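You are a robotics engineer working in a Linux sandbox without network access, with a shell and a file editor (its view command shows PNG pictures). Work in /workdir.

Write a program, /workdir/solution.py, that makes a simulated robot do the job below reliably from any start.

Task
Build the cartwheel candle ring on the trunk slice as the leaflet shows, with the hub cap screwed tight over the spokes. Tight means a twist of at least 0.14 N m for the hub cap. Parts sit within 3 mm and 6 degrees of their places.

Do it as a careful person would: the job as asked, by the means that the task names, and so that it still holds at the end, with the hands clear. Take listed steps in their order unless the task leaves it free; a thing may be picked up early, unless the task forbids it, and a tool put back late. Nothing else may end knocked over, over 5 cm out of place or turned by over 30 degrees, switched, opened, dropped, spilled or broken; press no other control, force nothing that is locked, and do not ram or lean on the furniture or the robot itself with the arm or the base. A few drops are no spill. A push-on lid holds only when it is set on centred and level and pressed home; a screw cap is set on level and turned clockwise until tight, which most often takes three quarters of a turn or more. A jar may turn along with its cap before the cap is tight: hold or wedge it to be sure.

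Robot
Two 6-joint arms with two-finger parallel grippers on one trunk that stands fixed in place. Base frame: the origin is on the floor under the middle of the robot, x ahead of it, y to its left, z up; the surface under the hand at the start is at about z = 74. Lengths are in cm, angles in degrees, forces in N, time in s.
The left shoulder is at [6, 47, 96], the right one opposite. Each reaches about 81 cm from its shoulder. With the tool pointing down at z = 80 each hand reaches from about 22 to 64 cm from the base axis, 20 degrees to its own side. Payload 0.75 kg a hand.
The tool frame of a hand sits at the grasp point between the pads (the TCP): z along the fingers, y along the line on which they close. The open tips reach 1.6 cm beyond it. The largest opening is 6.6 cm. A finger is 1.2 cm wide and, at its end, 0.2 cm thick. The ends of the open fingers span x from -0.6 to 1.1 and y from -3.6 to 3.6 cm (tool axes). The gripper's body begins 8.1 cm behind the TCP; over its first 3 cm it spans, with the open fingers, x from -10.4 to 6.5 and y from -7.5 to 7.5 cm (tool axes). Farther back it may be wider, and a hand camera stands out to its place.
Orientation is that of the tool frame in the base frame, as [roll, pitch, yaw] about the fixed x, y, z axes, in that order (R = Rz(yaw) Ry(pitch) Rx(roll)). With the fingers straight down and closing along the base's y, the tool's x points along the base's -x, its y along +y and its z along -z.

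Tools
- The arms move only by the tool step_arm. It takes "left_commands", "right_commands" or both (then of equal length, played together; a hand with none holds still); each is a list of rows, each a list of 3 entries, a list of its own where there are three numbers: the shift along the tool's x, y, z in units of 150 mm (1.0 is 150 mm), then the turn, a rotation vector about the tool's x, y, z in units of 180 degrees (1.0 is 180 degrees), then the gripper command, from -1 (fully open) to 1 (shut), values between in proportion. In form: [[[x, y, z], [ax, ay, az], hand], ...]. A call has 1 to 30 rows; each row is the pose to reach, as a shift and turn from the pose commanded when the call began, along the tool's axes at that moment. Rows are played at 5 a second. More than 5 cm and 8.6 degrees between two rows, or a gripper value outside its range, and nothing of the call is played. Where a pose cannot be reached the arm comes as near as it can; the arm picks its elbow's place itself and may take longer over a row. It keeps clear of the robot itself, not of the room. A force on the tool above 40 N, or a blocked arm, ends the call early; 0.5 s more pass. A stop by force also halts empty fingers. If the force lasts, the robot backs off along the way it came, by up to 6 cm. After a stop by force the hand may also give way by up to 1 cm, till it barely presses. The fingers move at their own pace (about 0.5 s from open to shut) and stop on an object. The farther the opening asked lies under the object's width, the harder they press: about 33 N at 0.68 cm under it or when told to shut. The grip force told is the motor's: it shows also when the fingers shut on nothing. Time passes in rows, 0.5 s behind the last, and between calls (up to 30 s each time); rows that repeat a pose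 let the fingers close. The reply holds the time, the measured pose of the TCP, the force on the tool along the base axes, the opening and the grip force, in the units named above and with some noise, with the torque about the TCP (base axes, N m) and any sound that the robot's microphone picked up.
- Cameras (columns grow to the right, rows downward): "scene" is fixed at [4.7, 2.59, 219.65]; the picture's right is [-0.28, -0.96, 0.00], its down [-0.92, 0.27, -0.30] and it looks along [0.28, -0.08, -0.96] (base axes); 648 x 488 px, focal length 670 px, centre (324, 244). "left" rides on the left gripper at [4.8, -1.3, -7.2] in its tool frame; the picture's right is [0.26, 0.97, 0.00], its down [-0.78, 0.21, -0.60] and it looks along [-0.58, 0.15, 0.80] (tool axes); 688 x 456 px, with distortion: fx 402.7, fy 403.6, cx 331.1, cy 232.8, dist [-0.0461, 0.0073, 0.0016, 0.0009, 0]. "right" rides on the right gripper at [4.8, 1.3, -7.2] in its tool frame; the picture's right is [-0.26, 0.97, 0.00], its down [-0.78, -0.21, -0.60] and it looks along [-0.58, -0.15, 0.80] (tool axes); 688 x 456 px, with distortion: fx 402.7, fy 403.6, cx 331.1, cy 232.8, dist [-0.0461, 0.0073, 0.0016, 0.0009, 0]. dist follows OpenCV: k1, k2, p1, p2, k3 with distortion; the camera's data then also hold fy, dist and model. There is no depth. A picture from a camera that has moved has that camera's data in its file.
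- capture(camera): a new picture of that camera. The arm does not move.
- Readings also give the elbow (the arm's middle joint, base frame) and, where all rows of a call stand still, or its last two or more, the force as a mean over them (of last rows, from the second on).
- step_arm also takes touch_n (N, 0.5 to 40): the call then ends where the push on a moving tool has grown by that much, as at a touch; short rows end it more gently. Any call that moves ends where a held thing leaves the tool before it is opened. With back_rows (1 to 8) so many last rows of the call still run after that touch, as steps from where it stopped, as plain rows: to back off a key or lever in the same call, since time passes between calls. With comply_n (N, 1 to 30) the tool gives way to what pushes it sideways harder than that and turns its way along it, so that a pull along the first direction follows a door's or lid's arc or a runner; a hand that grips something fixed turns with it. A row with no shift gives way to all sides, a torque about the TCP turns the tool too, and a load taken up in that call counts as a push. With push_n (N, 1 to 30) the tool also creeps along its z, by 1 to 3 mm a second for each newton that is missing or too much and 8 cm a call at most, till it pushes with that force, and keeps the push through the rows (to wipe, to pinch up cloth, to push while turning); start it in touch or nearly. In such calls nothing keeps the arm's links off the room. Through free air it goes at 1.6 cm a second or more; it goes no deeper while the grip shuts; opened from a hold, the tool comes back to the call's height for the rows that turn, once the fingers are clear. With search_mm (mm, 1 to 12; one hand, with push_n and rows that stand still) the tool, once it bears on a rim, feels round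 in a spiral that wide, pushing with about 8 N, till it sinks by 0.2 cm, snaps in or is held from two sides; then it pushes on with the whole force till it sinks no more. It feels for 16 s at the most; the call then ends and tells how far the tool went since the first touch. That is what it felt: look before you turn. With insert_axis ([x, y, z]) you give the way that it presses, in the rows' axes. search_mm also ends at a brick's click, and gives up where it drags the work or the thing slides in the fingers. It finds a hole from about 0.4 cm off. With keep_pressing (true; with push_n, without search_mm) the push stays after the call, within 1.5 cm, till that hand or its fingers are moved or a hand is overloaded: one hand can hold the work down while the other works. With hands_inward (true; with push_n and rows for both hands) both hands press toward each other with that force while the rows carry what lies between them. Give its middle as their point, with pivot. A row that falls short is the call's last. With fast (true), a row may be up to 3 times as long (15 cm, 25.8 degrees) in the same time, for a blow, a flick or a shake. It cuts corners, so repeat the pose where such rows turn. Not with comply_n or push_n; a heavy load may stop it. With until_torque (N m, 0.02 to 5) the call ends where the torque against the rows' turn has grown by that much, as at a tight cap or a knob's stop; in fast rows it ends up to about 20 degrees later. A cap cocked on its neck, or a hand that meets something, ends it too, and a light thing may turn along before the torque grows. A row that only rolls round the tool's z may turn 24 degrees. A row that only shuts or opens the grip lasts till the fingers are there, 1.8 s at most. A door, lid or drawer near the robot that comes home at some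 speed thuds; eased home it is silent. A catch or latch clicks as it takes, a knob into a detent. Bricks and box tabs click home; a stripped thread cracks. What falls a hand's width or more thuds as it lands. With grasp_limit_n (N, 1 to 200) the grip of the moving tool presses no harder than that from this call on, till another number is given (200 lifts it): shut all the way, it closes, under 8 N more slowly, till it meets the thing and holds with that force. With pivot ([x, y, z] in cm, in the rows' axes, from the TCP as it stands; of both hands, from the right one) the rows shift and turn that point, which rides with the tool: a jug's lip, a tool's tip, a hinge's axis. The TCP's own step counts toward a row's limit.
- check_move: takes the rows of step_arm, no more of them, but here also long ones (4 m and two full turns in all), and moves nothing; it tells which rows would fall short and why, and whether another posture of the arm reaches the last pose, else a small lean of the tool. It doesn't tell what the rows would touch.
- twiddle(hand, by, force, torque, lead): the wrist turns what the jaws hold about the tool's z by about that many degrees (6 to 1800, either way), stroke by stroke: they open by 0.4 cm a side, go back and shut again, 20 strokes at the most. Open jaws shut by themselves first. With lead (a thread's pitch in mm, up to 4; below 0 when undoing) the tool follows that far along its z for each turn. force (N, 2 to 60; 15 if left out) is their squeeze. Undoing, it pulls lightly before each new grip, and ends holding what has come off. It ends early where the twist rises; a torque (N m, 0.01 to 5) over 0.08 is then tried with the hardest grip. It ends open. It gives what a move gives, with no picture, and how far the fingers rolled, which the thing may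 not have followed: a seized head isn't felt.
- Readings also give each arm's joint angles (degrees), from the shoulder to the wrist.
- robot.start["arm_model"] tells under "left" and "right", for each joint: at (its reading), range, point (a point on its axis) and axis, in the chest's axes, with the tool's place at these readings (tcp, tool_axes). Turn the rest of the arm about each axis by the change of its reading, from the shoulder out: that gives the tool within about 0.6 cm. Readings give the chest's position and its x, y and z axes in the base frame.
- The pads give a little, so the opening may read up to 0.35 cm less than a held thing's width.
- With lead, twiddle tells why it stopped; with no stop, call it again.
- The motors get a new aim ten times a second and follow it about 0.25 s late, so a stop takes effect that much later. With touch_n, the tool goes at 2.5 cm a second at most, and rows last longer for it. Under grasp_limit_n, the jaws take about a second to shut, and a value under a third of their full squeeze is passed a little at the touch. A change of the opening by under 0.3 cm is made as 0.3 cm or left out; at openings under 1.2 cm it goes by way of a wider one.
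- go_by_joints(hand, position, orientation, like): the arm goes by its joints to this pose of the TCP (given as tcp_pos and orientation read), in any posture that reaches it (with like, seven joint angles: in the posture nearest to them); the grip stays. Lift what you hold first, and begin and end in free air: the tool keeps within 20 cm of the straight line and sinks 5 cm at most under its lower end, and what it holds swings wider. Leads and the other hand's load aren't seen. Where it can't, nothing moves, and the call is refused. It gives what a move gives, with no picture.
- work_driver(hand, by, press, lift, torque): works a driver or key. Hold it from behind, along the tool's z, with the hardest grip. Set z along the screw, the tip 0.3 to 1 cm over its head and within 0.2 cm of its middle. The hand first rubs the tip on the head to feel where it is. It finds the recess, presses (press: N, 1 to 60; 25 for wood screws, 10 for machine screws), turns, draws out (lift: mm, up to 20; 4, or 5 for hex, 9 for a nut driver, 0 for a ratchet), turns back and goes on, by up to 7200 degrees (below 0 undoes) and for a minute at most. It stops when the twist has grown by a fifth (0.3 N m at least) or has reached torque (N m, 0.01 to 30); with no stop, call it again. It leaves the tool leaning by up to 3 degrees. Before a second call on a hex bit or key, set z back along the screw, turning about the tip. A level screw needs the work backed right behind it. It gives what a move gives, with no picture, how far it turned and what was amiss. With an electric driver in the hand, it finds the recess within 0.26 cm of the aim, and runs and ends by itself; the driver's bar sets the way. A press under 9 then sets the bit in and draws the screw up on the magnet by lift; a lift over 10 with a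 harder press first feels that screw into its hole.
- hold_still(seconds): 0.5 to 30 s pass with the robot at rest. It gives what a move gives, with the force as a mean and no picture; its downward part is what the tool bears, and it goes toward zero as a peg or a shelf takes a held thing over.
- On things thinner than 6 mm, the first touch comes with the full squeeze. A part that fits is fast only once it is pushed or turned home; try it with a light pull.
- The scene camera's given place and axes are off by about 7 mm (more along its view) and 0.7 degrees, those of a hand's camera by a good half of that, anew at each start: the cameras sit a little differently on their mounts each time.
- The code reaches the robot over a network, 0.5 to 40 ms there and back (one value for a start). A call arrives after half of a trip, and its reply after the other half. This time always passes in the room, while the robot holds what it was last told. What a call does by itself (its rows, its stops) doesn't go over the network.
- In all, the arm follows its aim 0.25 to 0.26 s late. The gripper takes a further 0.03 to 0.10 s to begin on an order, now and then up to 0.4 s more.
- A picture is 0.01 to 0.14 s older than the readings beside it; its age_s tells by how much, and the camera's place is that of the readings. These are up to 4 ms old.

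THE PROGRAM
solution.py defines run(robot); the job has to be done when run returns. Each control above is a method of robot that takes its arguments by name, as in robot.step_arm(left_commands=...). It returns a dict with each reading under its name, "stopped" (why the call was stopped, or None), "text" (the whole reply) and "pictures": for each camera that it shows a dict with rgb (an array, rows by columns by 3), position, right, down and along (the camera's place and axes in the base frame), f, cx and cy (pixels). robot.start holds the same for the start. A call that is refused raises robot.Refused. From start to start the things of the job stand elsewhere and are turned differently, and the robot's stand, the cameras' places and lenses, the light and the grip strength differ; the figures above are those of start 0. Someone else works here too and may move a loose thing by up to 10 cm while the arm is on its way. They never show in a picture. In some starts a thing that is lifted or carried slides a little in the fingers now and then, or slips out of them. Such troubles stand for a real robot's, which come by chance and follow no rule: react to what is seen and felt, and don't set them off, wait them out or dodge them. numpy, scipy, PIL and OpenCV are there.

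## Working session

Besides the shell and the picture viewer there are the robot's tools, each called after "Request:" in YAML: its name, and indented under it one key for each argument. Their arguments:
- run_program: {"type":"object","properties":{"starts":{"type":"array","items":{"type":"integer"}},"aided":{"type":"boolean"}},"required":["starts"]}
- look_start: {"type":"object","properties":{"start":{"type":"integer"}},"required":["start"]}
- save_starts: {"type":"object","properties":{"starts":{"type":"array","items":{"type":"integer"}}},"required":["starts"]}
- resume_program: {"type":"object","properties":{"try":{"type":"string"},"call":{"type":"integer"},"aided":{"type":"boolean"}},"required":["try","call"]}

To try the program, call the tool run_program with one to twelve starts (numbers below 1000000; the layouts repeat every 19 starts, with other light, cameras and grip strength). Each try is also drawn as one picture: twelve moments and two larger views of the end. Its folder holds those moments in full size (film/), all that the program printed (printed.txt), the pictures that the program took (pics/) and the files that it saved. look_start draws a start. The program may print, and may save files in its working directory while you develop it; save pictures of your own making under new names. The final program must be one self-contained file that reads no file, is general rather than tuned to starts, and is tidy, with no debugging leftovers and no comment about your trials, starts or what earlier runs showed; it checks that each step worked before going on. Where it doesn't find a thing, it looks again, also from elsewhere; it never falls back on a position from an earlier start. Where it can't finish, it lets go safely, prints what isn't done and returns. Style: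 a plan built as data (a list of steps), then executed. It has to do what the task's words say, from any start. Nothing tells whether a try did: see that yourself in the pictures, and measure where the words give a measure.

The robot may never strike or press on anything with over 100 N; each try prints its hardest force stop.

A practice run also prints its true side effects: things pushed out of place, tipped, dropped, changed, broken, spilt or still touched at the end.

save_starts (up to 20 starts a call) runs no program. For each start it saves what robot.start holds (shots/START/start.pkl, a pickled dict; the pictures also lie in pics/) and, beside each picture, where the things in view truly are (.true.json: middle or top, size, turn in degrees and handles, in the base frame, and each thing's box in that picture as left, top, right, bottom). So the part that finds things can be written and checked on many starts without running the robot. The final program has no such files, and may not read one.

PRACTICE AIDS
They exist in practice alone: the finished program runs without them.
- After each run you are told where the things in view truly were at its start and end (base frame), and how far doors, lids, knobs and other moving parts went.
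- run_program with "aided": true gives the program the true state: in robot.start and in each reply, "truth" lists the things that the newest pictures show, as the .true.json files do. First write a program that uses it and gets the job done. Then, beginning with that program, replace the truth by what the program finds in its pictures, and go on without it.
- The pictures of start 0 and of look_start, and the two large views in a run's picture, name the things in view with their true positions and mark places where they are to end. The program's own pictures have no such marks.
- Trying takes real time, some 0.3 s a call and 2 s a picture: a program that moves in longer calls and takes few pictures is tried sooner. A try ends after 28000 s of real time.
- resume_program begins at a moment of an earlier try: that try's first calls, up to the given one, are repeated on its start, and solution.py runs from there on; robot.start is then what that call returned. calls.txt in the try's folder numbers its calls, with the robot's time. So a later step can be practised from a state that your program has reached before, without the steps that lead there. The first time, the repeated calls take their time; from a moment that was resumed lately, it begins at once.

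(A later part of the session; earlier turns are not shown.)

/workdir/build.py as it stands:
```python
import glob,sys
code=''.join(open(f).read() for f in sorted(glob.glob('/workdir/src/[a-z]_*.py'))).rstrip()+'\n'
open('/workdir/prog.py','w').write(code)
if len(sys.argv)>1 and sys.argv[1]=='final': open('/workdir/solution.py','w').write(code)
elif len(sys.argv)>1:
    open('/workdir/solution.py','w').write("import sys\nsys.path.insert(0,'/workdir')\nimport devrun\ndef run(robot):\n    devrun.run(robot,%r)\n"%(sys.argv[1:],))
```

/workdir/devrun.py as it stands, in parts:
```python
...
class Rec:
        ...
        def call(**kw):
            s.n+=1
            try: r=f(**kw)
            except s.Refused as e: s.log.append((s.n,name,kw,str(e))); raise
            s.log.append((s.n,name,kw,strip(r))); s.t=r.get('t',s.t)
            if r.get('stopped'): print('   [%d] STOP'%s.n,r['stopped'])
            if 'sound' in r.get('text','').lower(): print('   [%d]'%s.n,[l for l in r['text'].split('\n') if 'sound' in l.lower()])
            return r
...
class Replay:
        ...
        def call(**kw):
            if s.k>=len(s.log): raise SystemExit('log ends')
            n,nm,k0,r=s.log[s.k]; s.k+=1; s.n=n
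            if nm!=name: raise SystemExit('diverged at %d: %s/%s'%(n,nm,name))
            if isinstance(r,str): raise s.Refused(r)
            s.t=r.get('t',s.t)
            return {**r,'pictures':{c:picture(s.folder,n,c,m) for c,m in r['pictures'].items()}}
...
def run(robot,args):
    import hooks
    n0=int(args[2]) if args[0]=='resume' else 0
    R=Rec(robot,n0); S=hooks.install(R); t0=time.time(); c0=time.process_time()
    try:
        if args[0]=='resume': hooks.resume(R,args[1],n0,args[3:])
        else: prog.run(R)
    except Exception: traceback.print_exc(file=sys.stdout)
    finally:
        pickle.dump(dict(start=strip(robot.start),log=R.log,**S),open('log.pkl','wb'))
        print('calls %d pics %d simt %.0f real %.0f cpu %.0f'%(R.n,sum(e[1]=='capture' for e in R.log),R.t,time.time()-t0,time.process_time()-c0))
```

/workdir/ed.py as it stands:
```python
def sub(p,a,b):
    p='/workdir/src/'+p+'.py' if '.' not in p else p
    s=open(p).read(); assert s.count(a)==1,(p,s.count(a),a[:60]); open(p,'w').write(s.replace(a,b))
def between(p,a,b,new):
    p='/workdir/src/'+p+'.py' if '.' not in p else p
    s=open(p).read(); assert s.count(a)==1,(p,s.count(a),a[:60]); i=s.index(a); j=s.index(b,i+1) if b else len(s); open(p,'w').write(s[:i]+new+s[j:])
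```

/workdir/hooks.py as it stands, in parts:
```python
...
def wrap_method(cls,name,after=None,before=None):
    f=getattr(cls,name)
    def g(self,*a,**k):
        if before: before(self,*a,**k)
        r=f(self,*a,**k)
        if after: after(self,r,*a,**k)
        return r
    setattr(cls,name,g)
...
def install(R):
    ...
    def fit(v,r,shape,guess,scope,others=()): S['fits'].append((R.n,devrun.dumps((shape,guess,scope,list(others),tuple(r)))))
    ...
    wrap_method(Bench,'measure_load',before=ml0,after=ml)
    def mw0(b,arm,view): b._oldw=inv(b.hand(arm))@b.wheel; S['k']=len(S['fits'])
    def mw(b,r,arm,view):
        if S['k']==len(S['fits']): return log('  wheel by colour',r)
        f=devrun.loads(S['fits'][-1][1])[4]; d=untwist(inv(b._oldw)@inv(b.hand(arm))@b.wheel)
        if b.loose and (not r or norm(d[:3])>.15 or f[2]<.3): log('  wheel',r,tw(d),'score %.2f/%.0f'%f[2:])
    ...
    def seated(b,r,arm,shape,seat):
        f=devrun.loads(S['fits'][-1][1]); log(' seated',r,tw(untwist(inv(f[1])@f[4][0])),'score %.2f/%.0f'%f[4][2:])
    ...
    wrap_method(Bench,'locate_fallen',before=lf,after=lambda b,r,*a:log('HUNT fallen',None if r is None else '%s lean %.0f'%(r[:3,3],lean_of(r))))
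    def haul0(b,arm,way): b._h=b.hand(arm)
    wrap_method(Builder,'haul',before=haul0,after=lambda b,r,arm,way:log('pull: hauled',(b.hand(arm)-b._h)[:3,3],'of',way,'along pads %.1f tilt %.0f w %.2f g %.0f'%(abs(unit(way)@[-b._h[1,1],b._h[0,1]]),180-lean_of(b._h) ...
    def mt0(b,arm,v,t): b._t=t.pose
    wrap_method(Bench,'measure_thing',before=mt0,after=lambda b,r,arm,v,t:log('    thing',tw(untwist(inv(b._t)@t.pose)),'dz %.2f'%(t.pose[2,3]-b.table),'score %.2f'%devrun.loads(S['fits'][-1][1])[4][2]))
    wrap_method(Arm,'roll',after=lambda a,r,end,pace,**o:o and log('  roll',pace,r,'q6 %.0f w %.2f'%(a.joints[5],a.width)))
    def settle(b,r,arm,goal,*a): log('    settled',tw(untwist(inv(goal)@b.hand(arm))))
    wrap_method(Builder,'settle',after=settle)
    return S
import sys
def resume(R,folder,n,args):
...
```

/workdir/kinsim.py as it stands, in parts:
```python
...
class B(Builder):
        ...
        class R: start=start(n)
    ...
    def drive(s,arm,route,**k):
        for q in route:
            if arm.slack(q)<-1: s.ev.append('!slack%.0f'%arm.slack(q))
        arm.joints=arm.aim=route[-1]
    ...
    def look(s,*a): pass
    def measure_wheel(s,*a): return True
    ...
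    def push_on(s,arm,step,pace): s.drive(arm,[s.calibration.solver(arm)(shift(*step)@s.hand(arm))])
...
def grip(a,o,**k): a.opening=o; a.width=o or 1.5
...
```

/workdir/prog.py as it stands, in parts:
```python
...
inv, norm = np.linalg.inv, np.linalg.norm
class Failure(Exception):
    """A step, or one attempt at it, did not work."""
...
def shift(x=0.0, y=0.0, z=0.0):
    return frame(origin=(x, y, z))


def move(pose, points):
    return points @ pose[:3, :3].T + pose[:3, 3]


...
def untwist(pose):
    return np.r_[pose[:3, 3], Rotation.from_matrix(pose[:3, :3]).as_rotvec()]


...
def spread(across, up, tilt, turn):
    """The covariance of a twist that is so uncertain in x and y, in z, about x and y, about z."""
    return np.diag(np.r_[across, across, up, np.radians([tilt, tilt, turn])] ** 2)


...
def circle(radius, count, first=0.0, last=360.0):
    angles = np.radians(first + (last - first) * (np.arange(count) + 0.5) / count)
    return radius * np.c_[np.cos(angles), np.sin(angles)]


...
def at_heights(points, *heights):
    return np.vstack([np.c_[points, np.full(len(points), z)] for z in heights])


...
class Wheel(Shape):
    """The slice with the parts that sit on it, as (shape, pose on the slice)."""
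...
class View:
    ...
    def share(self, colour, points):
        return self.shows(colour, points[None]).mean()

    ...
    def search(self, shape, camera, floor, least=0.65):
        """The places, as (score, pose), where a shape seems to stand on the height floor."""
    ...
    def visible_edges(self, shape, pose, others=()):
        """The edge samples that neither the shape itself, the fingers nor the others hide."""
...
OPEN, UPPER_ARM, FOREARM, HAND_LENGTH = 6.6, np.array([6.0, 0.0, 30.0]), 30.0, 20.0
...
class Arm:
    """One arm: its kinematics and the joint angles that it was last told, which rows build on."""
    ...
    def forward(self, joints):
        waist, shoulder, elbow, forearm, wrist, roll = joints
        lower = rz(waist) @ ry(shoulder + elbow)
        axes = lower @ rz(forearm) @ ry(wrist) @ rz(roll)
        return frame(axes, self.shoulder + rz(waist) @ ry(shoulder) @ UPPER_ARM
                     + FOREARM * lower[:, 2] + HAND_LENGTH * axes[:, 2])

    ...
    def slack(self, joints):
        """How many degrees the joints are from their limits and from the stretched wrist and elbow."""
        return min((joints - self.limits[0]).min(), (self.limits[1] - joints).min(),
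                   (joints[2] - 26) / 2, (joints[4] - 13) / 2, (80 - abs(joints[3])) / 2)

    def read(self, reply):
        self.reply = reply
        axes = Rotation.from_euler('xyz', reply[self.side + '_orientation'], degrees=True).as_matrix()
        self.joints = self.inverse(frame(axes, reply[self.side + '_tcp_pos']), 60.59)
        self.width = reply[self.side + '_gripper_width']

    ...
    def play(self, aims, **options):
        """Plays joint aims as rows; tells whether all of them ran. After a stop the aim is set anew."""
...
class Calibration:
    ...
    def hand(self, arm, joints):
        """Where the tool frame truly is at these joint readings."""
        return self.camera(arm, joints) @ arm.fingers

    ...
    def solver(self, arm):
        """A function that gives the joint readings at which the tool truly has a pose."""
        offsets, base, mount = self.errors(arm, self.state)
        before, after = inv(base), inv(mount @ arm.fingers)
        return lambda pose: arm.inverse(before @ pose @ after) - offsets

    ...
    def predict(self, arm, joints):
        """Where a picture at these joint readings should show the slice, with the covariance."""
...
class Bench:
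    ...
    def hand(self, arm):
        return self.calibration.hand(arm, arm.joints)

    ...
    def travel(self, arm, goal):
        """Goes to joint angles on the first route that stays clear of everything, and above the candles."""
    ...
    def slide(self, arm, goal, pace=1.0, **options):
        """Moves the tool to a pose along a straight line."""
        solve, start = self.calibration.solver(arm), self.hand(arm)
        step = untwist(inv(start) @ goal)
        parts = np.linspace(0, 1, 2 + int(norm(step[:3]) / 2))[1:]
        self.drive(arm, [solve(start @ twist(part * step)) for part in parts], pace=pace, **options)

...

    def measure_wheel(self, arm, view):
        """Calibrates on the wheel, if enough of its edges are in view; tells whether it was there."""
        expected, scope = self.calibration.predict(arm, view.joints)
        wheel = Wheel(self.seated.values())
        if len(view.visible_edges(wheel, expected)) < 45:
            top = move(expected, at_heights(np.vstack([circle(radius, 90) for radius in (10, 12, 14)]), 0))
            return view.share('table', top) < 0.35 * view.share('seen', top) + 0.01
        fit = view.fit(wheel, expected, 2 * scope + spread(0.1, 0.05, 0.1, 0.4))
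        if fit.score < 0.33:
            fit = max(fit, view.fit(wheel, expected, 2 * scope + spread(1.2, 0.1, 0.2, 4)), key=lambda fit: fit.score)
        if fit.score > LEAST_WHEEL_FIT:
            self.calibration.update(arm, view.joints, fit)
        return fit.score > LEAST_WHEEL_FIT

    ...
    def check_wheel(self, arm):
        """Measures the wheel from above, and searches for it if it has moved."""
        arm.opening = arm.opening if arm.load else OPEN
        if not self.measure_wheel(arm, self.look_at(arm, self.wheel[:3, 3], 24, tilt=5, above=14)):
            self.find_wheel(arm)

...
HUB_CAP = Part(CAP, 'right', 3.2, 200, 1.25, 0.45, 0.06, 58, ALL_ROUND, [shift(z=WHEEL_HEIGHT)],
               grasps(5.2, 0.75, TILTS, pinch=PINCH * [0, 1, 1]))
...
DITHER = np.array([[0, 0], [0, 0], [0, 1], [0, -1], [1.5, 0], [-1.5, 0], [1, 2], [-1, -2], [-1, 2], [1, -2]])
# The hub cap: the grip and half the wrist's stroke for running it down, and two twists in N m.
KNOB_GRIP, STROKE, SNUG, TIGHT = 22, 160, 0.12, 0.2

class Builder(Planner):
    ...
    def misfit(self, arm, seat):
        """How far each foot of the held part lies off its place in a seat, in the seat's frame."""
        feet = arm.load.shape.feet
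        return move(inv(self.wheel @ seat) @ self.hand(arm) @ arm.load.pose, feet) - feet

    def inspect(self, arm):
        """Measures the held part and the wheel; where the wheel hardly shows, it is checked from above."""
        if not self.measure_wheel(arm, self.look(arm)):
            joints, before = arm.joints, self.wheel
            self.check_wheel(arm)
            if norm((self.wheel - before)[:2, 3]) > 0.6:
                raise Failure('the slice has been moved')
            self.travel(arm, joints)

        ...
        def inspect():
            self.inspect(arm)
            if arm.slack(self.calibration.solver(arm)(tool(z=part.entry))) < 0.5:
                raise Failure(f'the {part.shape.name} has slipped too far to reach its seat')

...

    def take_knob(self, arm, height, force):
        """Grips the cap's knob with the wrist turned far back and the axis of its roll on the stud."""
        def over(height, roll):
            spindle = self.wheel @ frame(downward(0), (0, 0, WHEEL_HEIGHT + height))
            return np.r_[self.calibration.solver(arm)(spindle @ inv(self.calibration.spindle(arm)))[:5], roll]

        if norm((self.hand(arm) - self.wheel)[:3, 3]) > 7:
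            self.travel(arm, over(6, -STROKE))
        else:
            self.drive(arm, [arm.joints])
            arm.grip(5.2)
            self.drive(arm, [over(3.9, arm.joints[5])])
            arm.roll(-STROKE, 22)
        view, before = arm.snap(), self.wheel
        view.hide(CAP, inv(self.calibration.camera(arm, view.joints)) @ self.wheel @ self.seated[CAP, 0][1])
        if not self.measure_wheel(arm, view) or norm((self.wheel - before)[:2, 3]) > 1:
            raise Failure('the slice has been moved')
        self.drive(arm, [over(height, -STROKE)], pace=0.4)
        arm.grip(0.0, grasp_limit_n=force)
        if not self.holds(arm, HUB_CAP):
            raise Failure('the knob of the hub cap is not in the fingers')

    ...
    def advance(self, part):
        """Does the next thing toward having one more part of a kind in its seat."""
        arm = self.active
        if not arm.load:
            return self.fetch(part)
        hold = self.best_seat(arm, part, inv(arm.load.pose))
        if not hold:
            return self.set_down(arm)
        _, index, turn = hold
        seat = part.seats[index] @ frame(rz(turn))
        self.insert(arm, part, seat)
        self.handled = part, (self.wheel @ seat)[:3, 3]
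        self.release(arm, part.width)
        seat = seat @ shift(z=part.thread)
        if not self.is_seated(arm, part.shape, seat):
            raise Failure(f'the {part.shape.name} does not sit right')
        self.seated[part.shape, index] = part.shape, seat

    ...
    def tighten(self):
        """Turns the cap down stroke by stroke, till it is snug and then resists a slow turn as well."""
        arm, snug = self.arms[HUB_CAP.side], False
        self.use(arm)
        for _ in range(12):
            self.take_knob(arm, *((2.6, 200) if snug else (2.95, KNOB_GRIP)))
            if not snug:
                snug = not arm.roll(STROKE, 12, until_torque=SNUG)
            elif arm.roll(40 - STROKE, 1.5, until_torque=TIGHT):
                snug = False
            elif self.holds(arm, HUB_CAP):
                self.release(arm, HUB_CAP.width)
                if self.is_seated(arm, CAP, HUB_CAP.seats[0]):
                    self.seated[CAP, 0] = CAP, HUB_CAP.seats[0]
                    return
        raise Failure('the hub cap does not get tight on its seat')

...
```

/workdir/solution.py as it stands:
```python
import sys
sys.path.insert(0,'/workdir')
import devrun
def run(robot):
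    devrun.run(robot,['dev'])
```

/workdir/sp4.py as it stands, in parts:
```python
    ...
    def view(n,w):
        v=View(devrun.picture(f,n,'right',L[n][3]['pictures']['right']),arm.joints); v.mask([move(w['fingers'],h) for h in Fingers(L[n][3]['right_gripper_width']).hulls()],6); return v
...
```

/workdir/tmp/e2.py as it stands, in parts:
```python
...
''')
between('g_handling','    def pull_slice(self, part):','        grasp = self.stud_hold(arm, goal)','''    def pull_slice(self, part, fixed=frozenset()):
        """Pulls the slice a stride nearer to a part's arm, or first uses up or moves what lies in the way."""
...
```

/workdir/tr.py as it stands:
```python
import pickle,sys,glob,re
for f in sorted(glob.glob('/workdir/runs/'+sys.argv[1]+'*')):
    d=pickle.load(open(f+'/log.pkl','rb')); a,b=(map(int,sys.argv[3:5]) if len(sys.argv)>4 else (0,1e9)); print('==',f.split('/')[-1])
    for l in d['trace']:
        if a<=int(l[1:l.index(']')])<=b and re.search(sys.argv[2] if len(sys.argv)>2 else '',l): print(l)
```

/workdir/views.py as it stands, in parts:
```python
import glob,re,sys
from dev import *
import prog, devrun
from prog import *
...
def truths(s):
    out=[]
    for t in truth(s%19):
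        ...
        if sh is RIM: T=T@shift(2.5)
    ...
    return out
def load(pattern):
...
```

View /workdir/tmp/b.png

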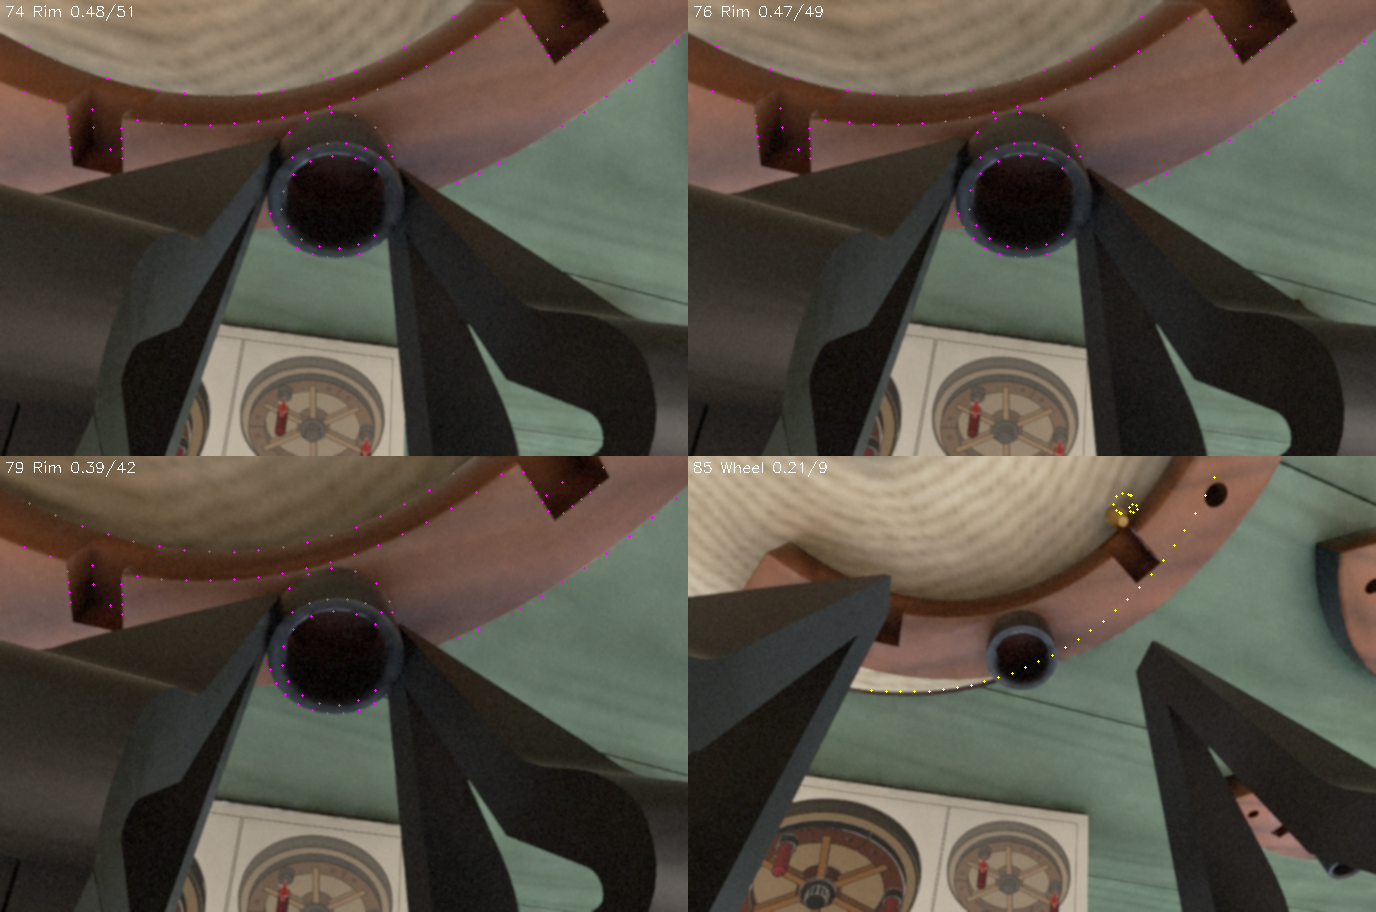

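View /workdir/tmp/a.png

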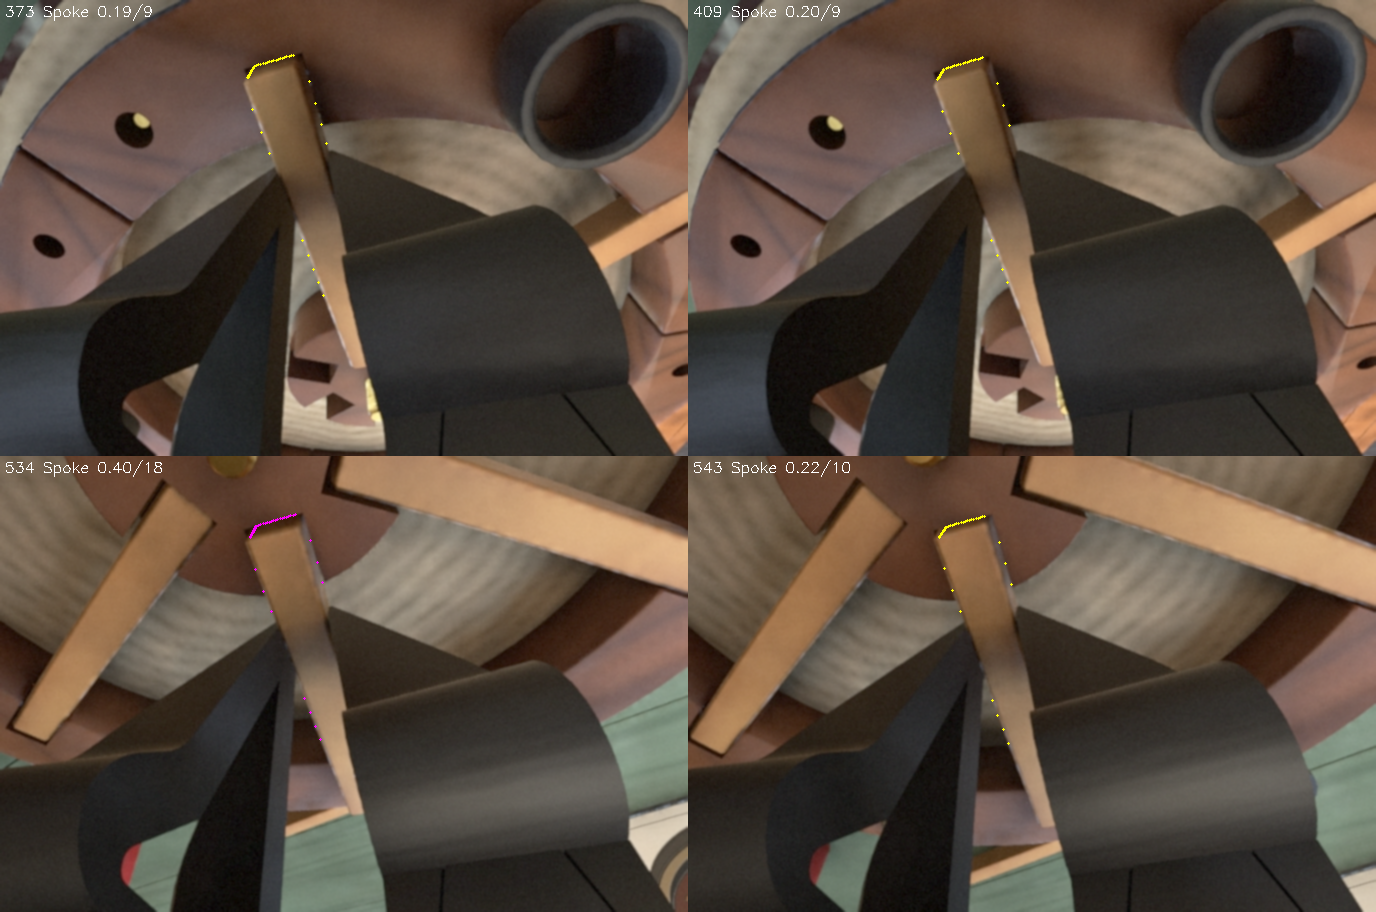

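```bash
cd /workdir && python3 - <<'EOF'
import pickle,re,glob,collections
for f in sorted(glob.glob('runs/028*')):
    d=pickle.load(open(f+'/log.pkl','rb')); T=d['trace']; out=[]
    for i,l in enumerate(T):
        if 'has been moved' in l or 'elsewhere' in l:
            a=[x for x in T[:i] if ' pick ' in x][-1]; b=[x for x in T[i:] if ' pick ' in x][0]; h=[x for x in T[i:i+14] if 'fallen' in x]
            out.append('%s %s -> %s %s'%(l.split(']')[0][1:],re.search(r'pick (\w+).*?(\[.*\])',a).groups(),re.search(r'pick (\w+).*?(\[.*\])',b).groups(),h))
    cur=None;c=collections.Counter();n=collections.Counter()
    for i,l in enumerate(T):
        m=re.search(r'pick (\w+)',l)
        if m: cur=m.group(1)
        if ' insert at' in l:
            n[cur]+=1; k=[x for x in T[i+1:i+4] if 'gap' not in x]
            c[cur]+=any('by colour' in x for x in k[:2])
    print(f[-2:],{k:'%d/%d'%(c[k],n[k]) for k in n},*out,sep=' ; ')
EOF
python3 ov.py 028_start54 304 310 312
```

```text
39 ; {'rim': '2/3', 'spoke': '0/6', 'hub': '0/1', 'candle': '0/3'}
45 ; {'rim': '1/3', 'spoke': '0/6', 'hub': '0/1', 'candle': '0/3'}
48 ; {'rim': '1/4', 'spoke': '0/7', 'hub': '0/1', 'candle': '0/3'} ; 413 ('spoke', '[ 52. -39.]') -> ('spoke', '[ 66. -24.]') []
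49 ; {'rim': '1/3', 'spoke': '0/6', 'hub': '0/1', 'candle': '0/3'}
51 ; {'rim': '1/3', 'spoke': '0/6', 'hub': '0/1', 'candle': '0/3'} ; 136 ('spoke', '[ 28. -16.]') -> ('spoke', '[ 34. -16.]') []
52 ; {'rim': '2/3', 'spoke': '0/9', 'hub': '0/1', 'candle': '0/3'} ; 315 ('spoke', '[ 56. -18.]') -> ('candle', '[ 38. -16.]') []
54 ; {'rim': '3/3', 'spoke': '0/7', 'hub': '0/1', 'candle': '1/3'} ; 130 ('rim', '[51. 58.]') -> ('rim', '[44. 61.]') []
56 ; {'rim': '3/3', 'spoke': '0/7', 'hub': '0/1', 'candle': '0/3'} ; 66 ('rim', '[41. 37.]') -> ('rim', '[50. 43.]') []
57 ; {'rim': '2/3', 'spoke': '0/6', 'hub': '0/1', 'candle': '0/3'}
59 ; {'rim': '2/3', 'spoke': '0/6', 'hub': '0/1', 'candle': '0/3'} ; 90 ('rim', '[41. 40.]') -> ('rim', '[35. 40.]') []
61 ; {'rim': '3/3', 'spoke': '0/6', 'hub': '0/1', 'candle': '0/3'} ; 199 ('spoke', '[ 38. -19.]') -> ('spoke', '[ 31. -16.]') [] ; 365 ('spoke', '[ 29. -30.]') -> ('spoke', '[ 28. -27.]') []
63 ; {'rim': '3/4', 'spoke': '0/6', 'hub': '0/1', 'candle': '1/3'} ; 153 ('rim', '[59. 46.]') -> ('rim', '[59. 47.]') [] ; 183 ('candle', '[ 29. -14.]') -> ('candle', '[ 30. -13.]') []
```

```bash
cd /workdir && python3 ov.py 028_start48 413 && cp tmp/a.png tmp/c1.png; python3 ov.py 028_start52 315 && cp tmp/a.png tmp/c2.png; python3 ov.py 028_start61 365 && cp tmp/a.png tmp/c3.png; python3 ov.py 028_start54 312 && cp tmp/a.png tmp/c4.png; python3 -c "
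import cv2,numpy as np
I=[cv2.imread('tmp/c%d.png'%k)[:456,:688] for k in (1,2,3,4)]
cv2.imwrite('tmp/a.png',np.vstack([np.hstack(I[:2]),np.hstack(I[2:])]))"; python3 tr.py 028_start48 'pick|set down' 390 520
```

```text
== 028_start48
[398] set down
[409] pick spoke right [ 52. -39.] tilt 0 cost 2.8 open 3.0 
[417] pick spoke right [ 66. -24.] tilt -24 cost 3.9 open 3.0 
[443] pick spoke right [ 75. -37.] tilt -40 cost 13.3 open 4.0 skew
[453] set down
[462] pick spoke right [ 46. -37.] tilt 0 cost 2.6 open 3.0 
[485] pick spoke right [ 48. -43.] tilt -8 cost 3.9 open 3.0 
[508] pick hub cap right [ 54. -22.] tilt 0 cost 1.1 open 5.2 
```

View /workdir/tmp/a.png

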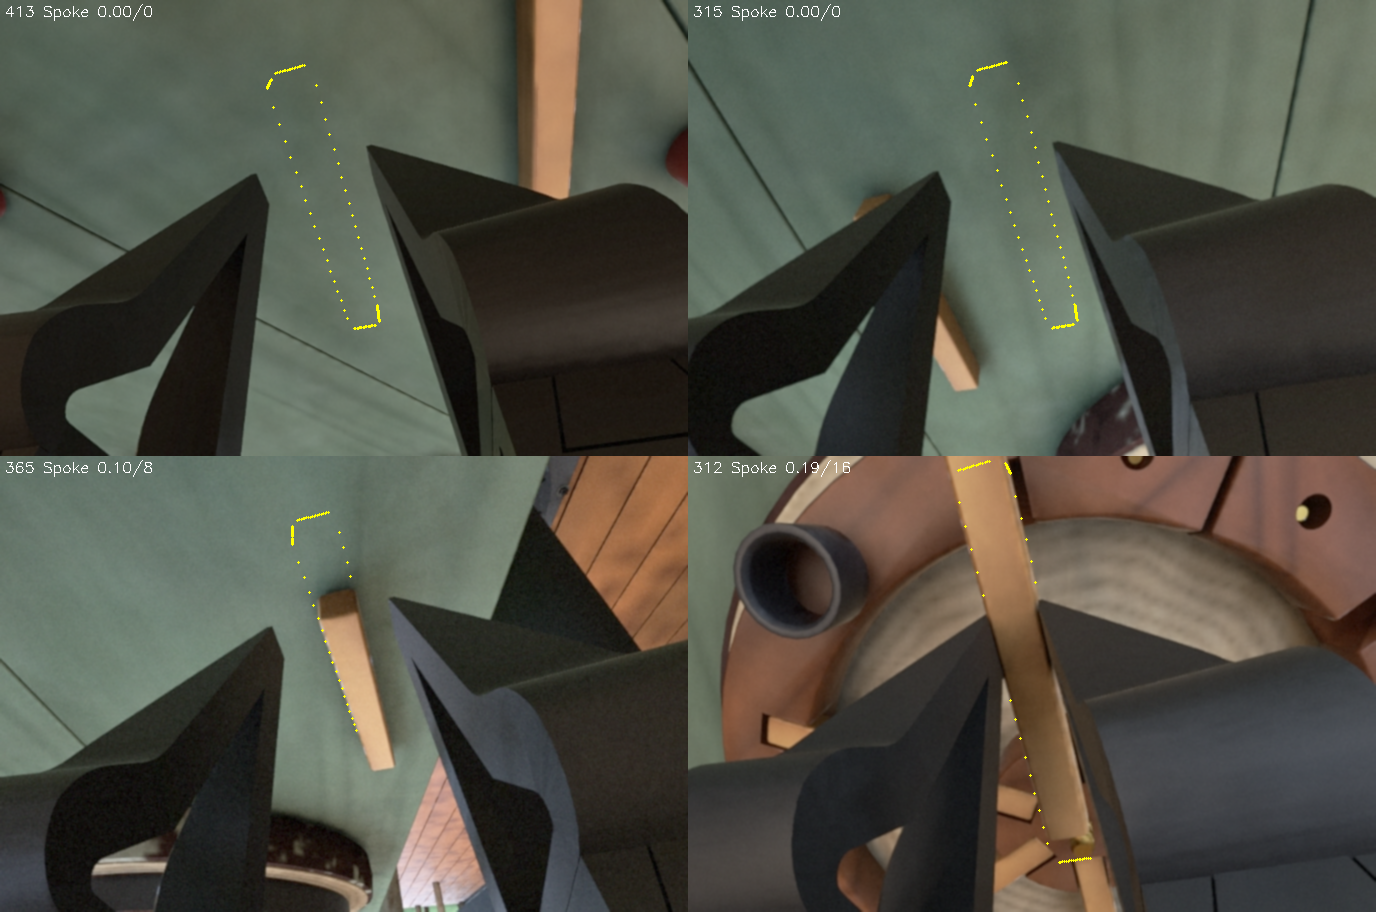

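```bash
cd /workdir && cat > tmp/e3.py <<'EOF'
import sys; sys.path.insert(0,'/workdir')
from ed import *
between('e_bench','    def measure_wheel(self, arm, view):','        fit = view.fit(wheel, expected, 2 * scope + spread(0.1','''    def measure_wheel(self, arm, view, strict=False):
        """Calibrates on the wheel and tells whether it was there; unless strict, a glimpse of its top will do."""
        expected, scope = self.calibration.predict(arm, view.joints)
        wheel = Wheel(self.seated.values())
        if len(view.visible_edges(wheel, expected)) < 45:
            top = move(expected, at_heights(np.vstack([circle(radius, 90) for radius in (10, 12, 14)]), 0))
            return not strict and view.share('table', top) < 0.35 * view.share('seen', top) + 0.01
''')
between('g_handling','    def inspect(self, arm):','    def take_knob','''    def inspect(self, arm, part, seat, strict=False):
        """Measures the held part and the wheel; where the wheel hardly shows, it is checked from above."""
        if not self.measure_wheel(arm, self.look(arm), strict):
            joints, before = arm.joints, self.wheel
            self.check_wheel(arm)
            if norm((self.wheel - before)[:2, 3]) > 0.6:
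                return False
            self.travel(arm, joints)
        if arm.slack(self.calibration.solver(arm)(self.over_seat(arm, seat, 0, 0, part.entry))) < 0.5:
            raise Failure(f'the {part.shape.name} has slipped too far to reach its seat')
        return True

    def over_seat(self, arm, seat, *offset):
        return self.wheel @ seat @ shift(*offset) @ inv(arm.load.pose)

    def lower(self, arm, part, seat, offset):
        """Aims the held part at a seat and presses it down; tells whether it went in."""
        def height():
            return self.misfit(arm, seat)[:, 2].max()

        for leeway in (1.5, 2, 3):
            self.slide(arm, self.over_seat(arm, seat, *offset, part.entry + 0.4), pace=0.2)
            miss = self.misfit(arm, seat)[:, :2] - offset
            if abs(miss).max() < leeway * part.play or leeway == 3:
                break
            self.slide(arm, self.over_seat(arm, seat, *offset, part.entry + 1.2))
        self.push_on(arm, (self.wheel @ seat)[:3, :3] @ [*-miss.mean(0) / 2, part.entry - 0.55 - height()], 0.2)
        with suppress(Failure):
            self.look(arm)
        if height() > part.entry - 0.2:
            return False
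        for _ in range(2):
            self.push_on(arm, (0, 0, -0.25 - height()), 0.4)
            if height() < 0.25 or part is HUB_CAP:
                return True
        with suppress(Failure):
            self.look(arm)
        return height() < 0.4 * part.entry

    def insert(self, arm, part, seat):
        """Brings the held part into a seat, aiming anew where it lands on the edge; False if the slice has moved."""
        self.travel(arm, self.calibration.solver(arm)(self.over_seat(arm, seat, 0, 0, part.entry + 1.8)))
        if not self.inspect(arm, part, seat, strict=True):
            return False
        for offset in DITHER * part.play:
            self.slide(arm, self.over_seat(arm, seat, *offset, part.entry + 1.1))
            if not self.inspect(arm, part, seat):
                return False
            if self.lower(arm, part, seat, offset):
                return True
        raise Failure(f'the {part.shape.name} does not go into its seat')

''')
sub('g_handling','''        self.insert(arm, part, seat)
        self.handled =''','''        if not self.insert(arm, part, seat):
            return
        self.handled =''')
sub('g_handling','''        if norm((self.hand(arm) - self.wheel)[:3, 3]) > 7:
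            self.travel(arm, over(6, -STROKE))
        else:
            self.drive(arm, [arm.joints])
            arm.grip(5.2)
''','''        if norm((self.hand(arm) - self.wheel)[:3, 3]) > 7:
            arm.opening = KNOB_OPENING
            self.travel(arm, over(6, -STROKE))
        else:
            self.drive(arm, [arm.joints])
            arm.grip(KNOB_OPENING)
''')
sub('g_handling','''# The hub cap: the grip and half the wrist's stroke for running it down, and two twists in N m.
KNOB_GRIP, STROKE, SNUG, TIGHT = 22, 160, 0.12, 0.2''','''# The hub cap: the opening, the grip and half the wrist's stroke for running it down; two twists in N m.
KNOB_OPENING, KNOB_GRIP, STROKE, SNUG, TIGHT = 5.0, 22, 160, 0.12, 0.2''')
sub('g_handling',"(2.6, 200) if snug else (2.95, KNOB_GRIP)","(2.6, 200) if snug else (3.05, KNOB_GRIP)")
# dev hooks
s=open('/workdir/hooks.py').read()
s=s.replace("def mw0(b,arm,view):","def mw0(b,arm,view,*a):").replace("def mw(b,r,arm,view):","def mw(b,r,arm,view,*a):")
s=s.replace("    return S\nimport sys","""    S['log_']=log
    return S
def inject(R,S,plan):
    \"\"\"plan: {shape name: (nth carry, fraction of the way)}; opens the fingers mid-carry.\"\"\"
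    log=S.pop('log_'); count={}; armed=[]; play=Arm.play
    def ins(b,arm,part,seat):
        k=count[part.shape.name]=count.get(part.shape.name,0)+1
        if plan.get(part.shape.name,(0,))[0]==k: armed.append(plan[part.shape.name][1])
    wrap_method(Builder,'insert',before=ins)
    def p(a,aims,**o):
        if not armed: return play(a,aims,**o)
        fr=armed.pop(); k=max(1,min(int(fr*len(aims)),len(aims)-1)); log('INJECT',a.load.shape.name,fr,a.forward(aims[k])[:3,3])
        start,rows=inv(a.forward(a.aim)),[]
        if k>26: play(a,aims[:k-20]); aims=aims[k-20:]; k=20; start=inv(a.forward(a.aim))
        aims=(aims+[aims[-1]]*3)[:k+3]
        for i,aim in enumerate(aims):
            st=untwist(start@a.forward(aim)); rows.append([(st[:3]/15).tolist(),(st[3:]/np.pi).tolist(),1 if i<k else 1-2*(a.width+1)/OPEN])
        a.call(R.step_arm,**{a.side+'_commands':rows}); a.aim=aims[-1]; a.width=0; a.stop='injected drop'; return False
    Arm.play=p
import sys""")
open('/workdir/hooks.py','w').write(s)
s=open('/workdir/devrun.py').read()
s=s.replace("    try:\n        if args[0]=='resume'","""    if args[0]=='drop':
        g=np.random.default_rng(int(abs(robot.start['left_torque'][0]*1e4+robot.start['right_contact_force'][1]*977+robot.start['left_contact_force'][0]*131)))
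        plan={k:(int(g.integers(1,n+1)),float(g.choice([.15,.3,.3,.55,1.]))) for k,n in (('rim piece',3),('spoke',6),('hub cap',1),('candle',3)) if k.split()[-1] in args[1:]}; print(plan); hooks.inject(R,S,plan)
    S.pop('log_',0)
    try:
        if args[0]=='resume'""")
open('/workdir/devrun.py','w').write(s)
EOF
python3 tmp/e3.py && python3 build.py drop spoke cap candle && python3 kinsim.py 0 5 10 | cut -c1-200; cat solution.py
```

```text
0 R-0 R-24 PULLl[-2,3 c0.7 t24 r1.0] PULLl[-2,3 c0.5 t16 r1.0] R+32 PULLr[-2,-2 c0.0 t8 r1.0] S-0 S-0 S-0 S+8 S+8 S+8 (K+16) K-0 C-0 C+8 C+24 5s
5 R-0 R+32 PULLl[-3,3 c0.5 t32 r1.0] R-32 PULLr[-3,-3 c0.6 t32 r1.0] PULLr[-5,-4 c0.4 t24 r1.0] S-0 S-0 S-0 S-0 S+16 S+8 (K+24) K-0 C-0 C+16 C+24 5s
10 R-0 R+24 PULLl[-2,3 c0.3 t32 r1.0] R-40 S+16 (C-0) (S-8) PULLr[-2,-2 c0.9 t40 r1.0] PULLr[-3,-3 c0.7 t32 r1.0] PULLr[-3,-3 c0.7 t24 r1.0] PULLr[-2,-3 c0.3 t8 r1.0] S-0 S+8 S-0 S+24 S+40~ K-0 C-0 C+
import sys
sys.path.insert(0,'/workdir')
import devrun
def run(robot):
    devrun.run(robot,['drop', 'spoke', 'cap', 'candle'])
```

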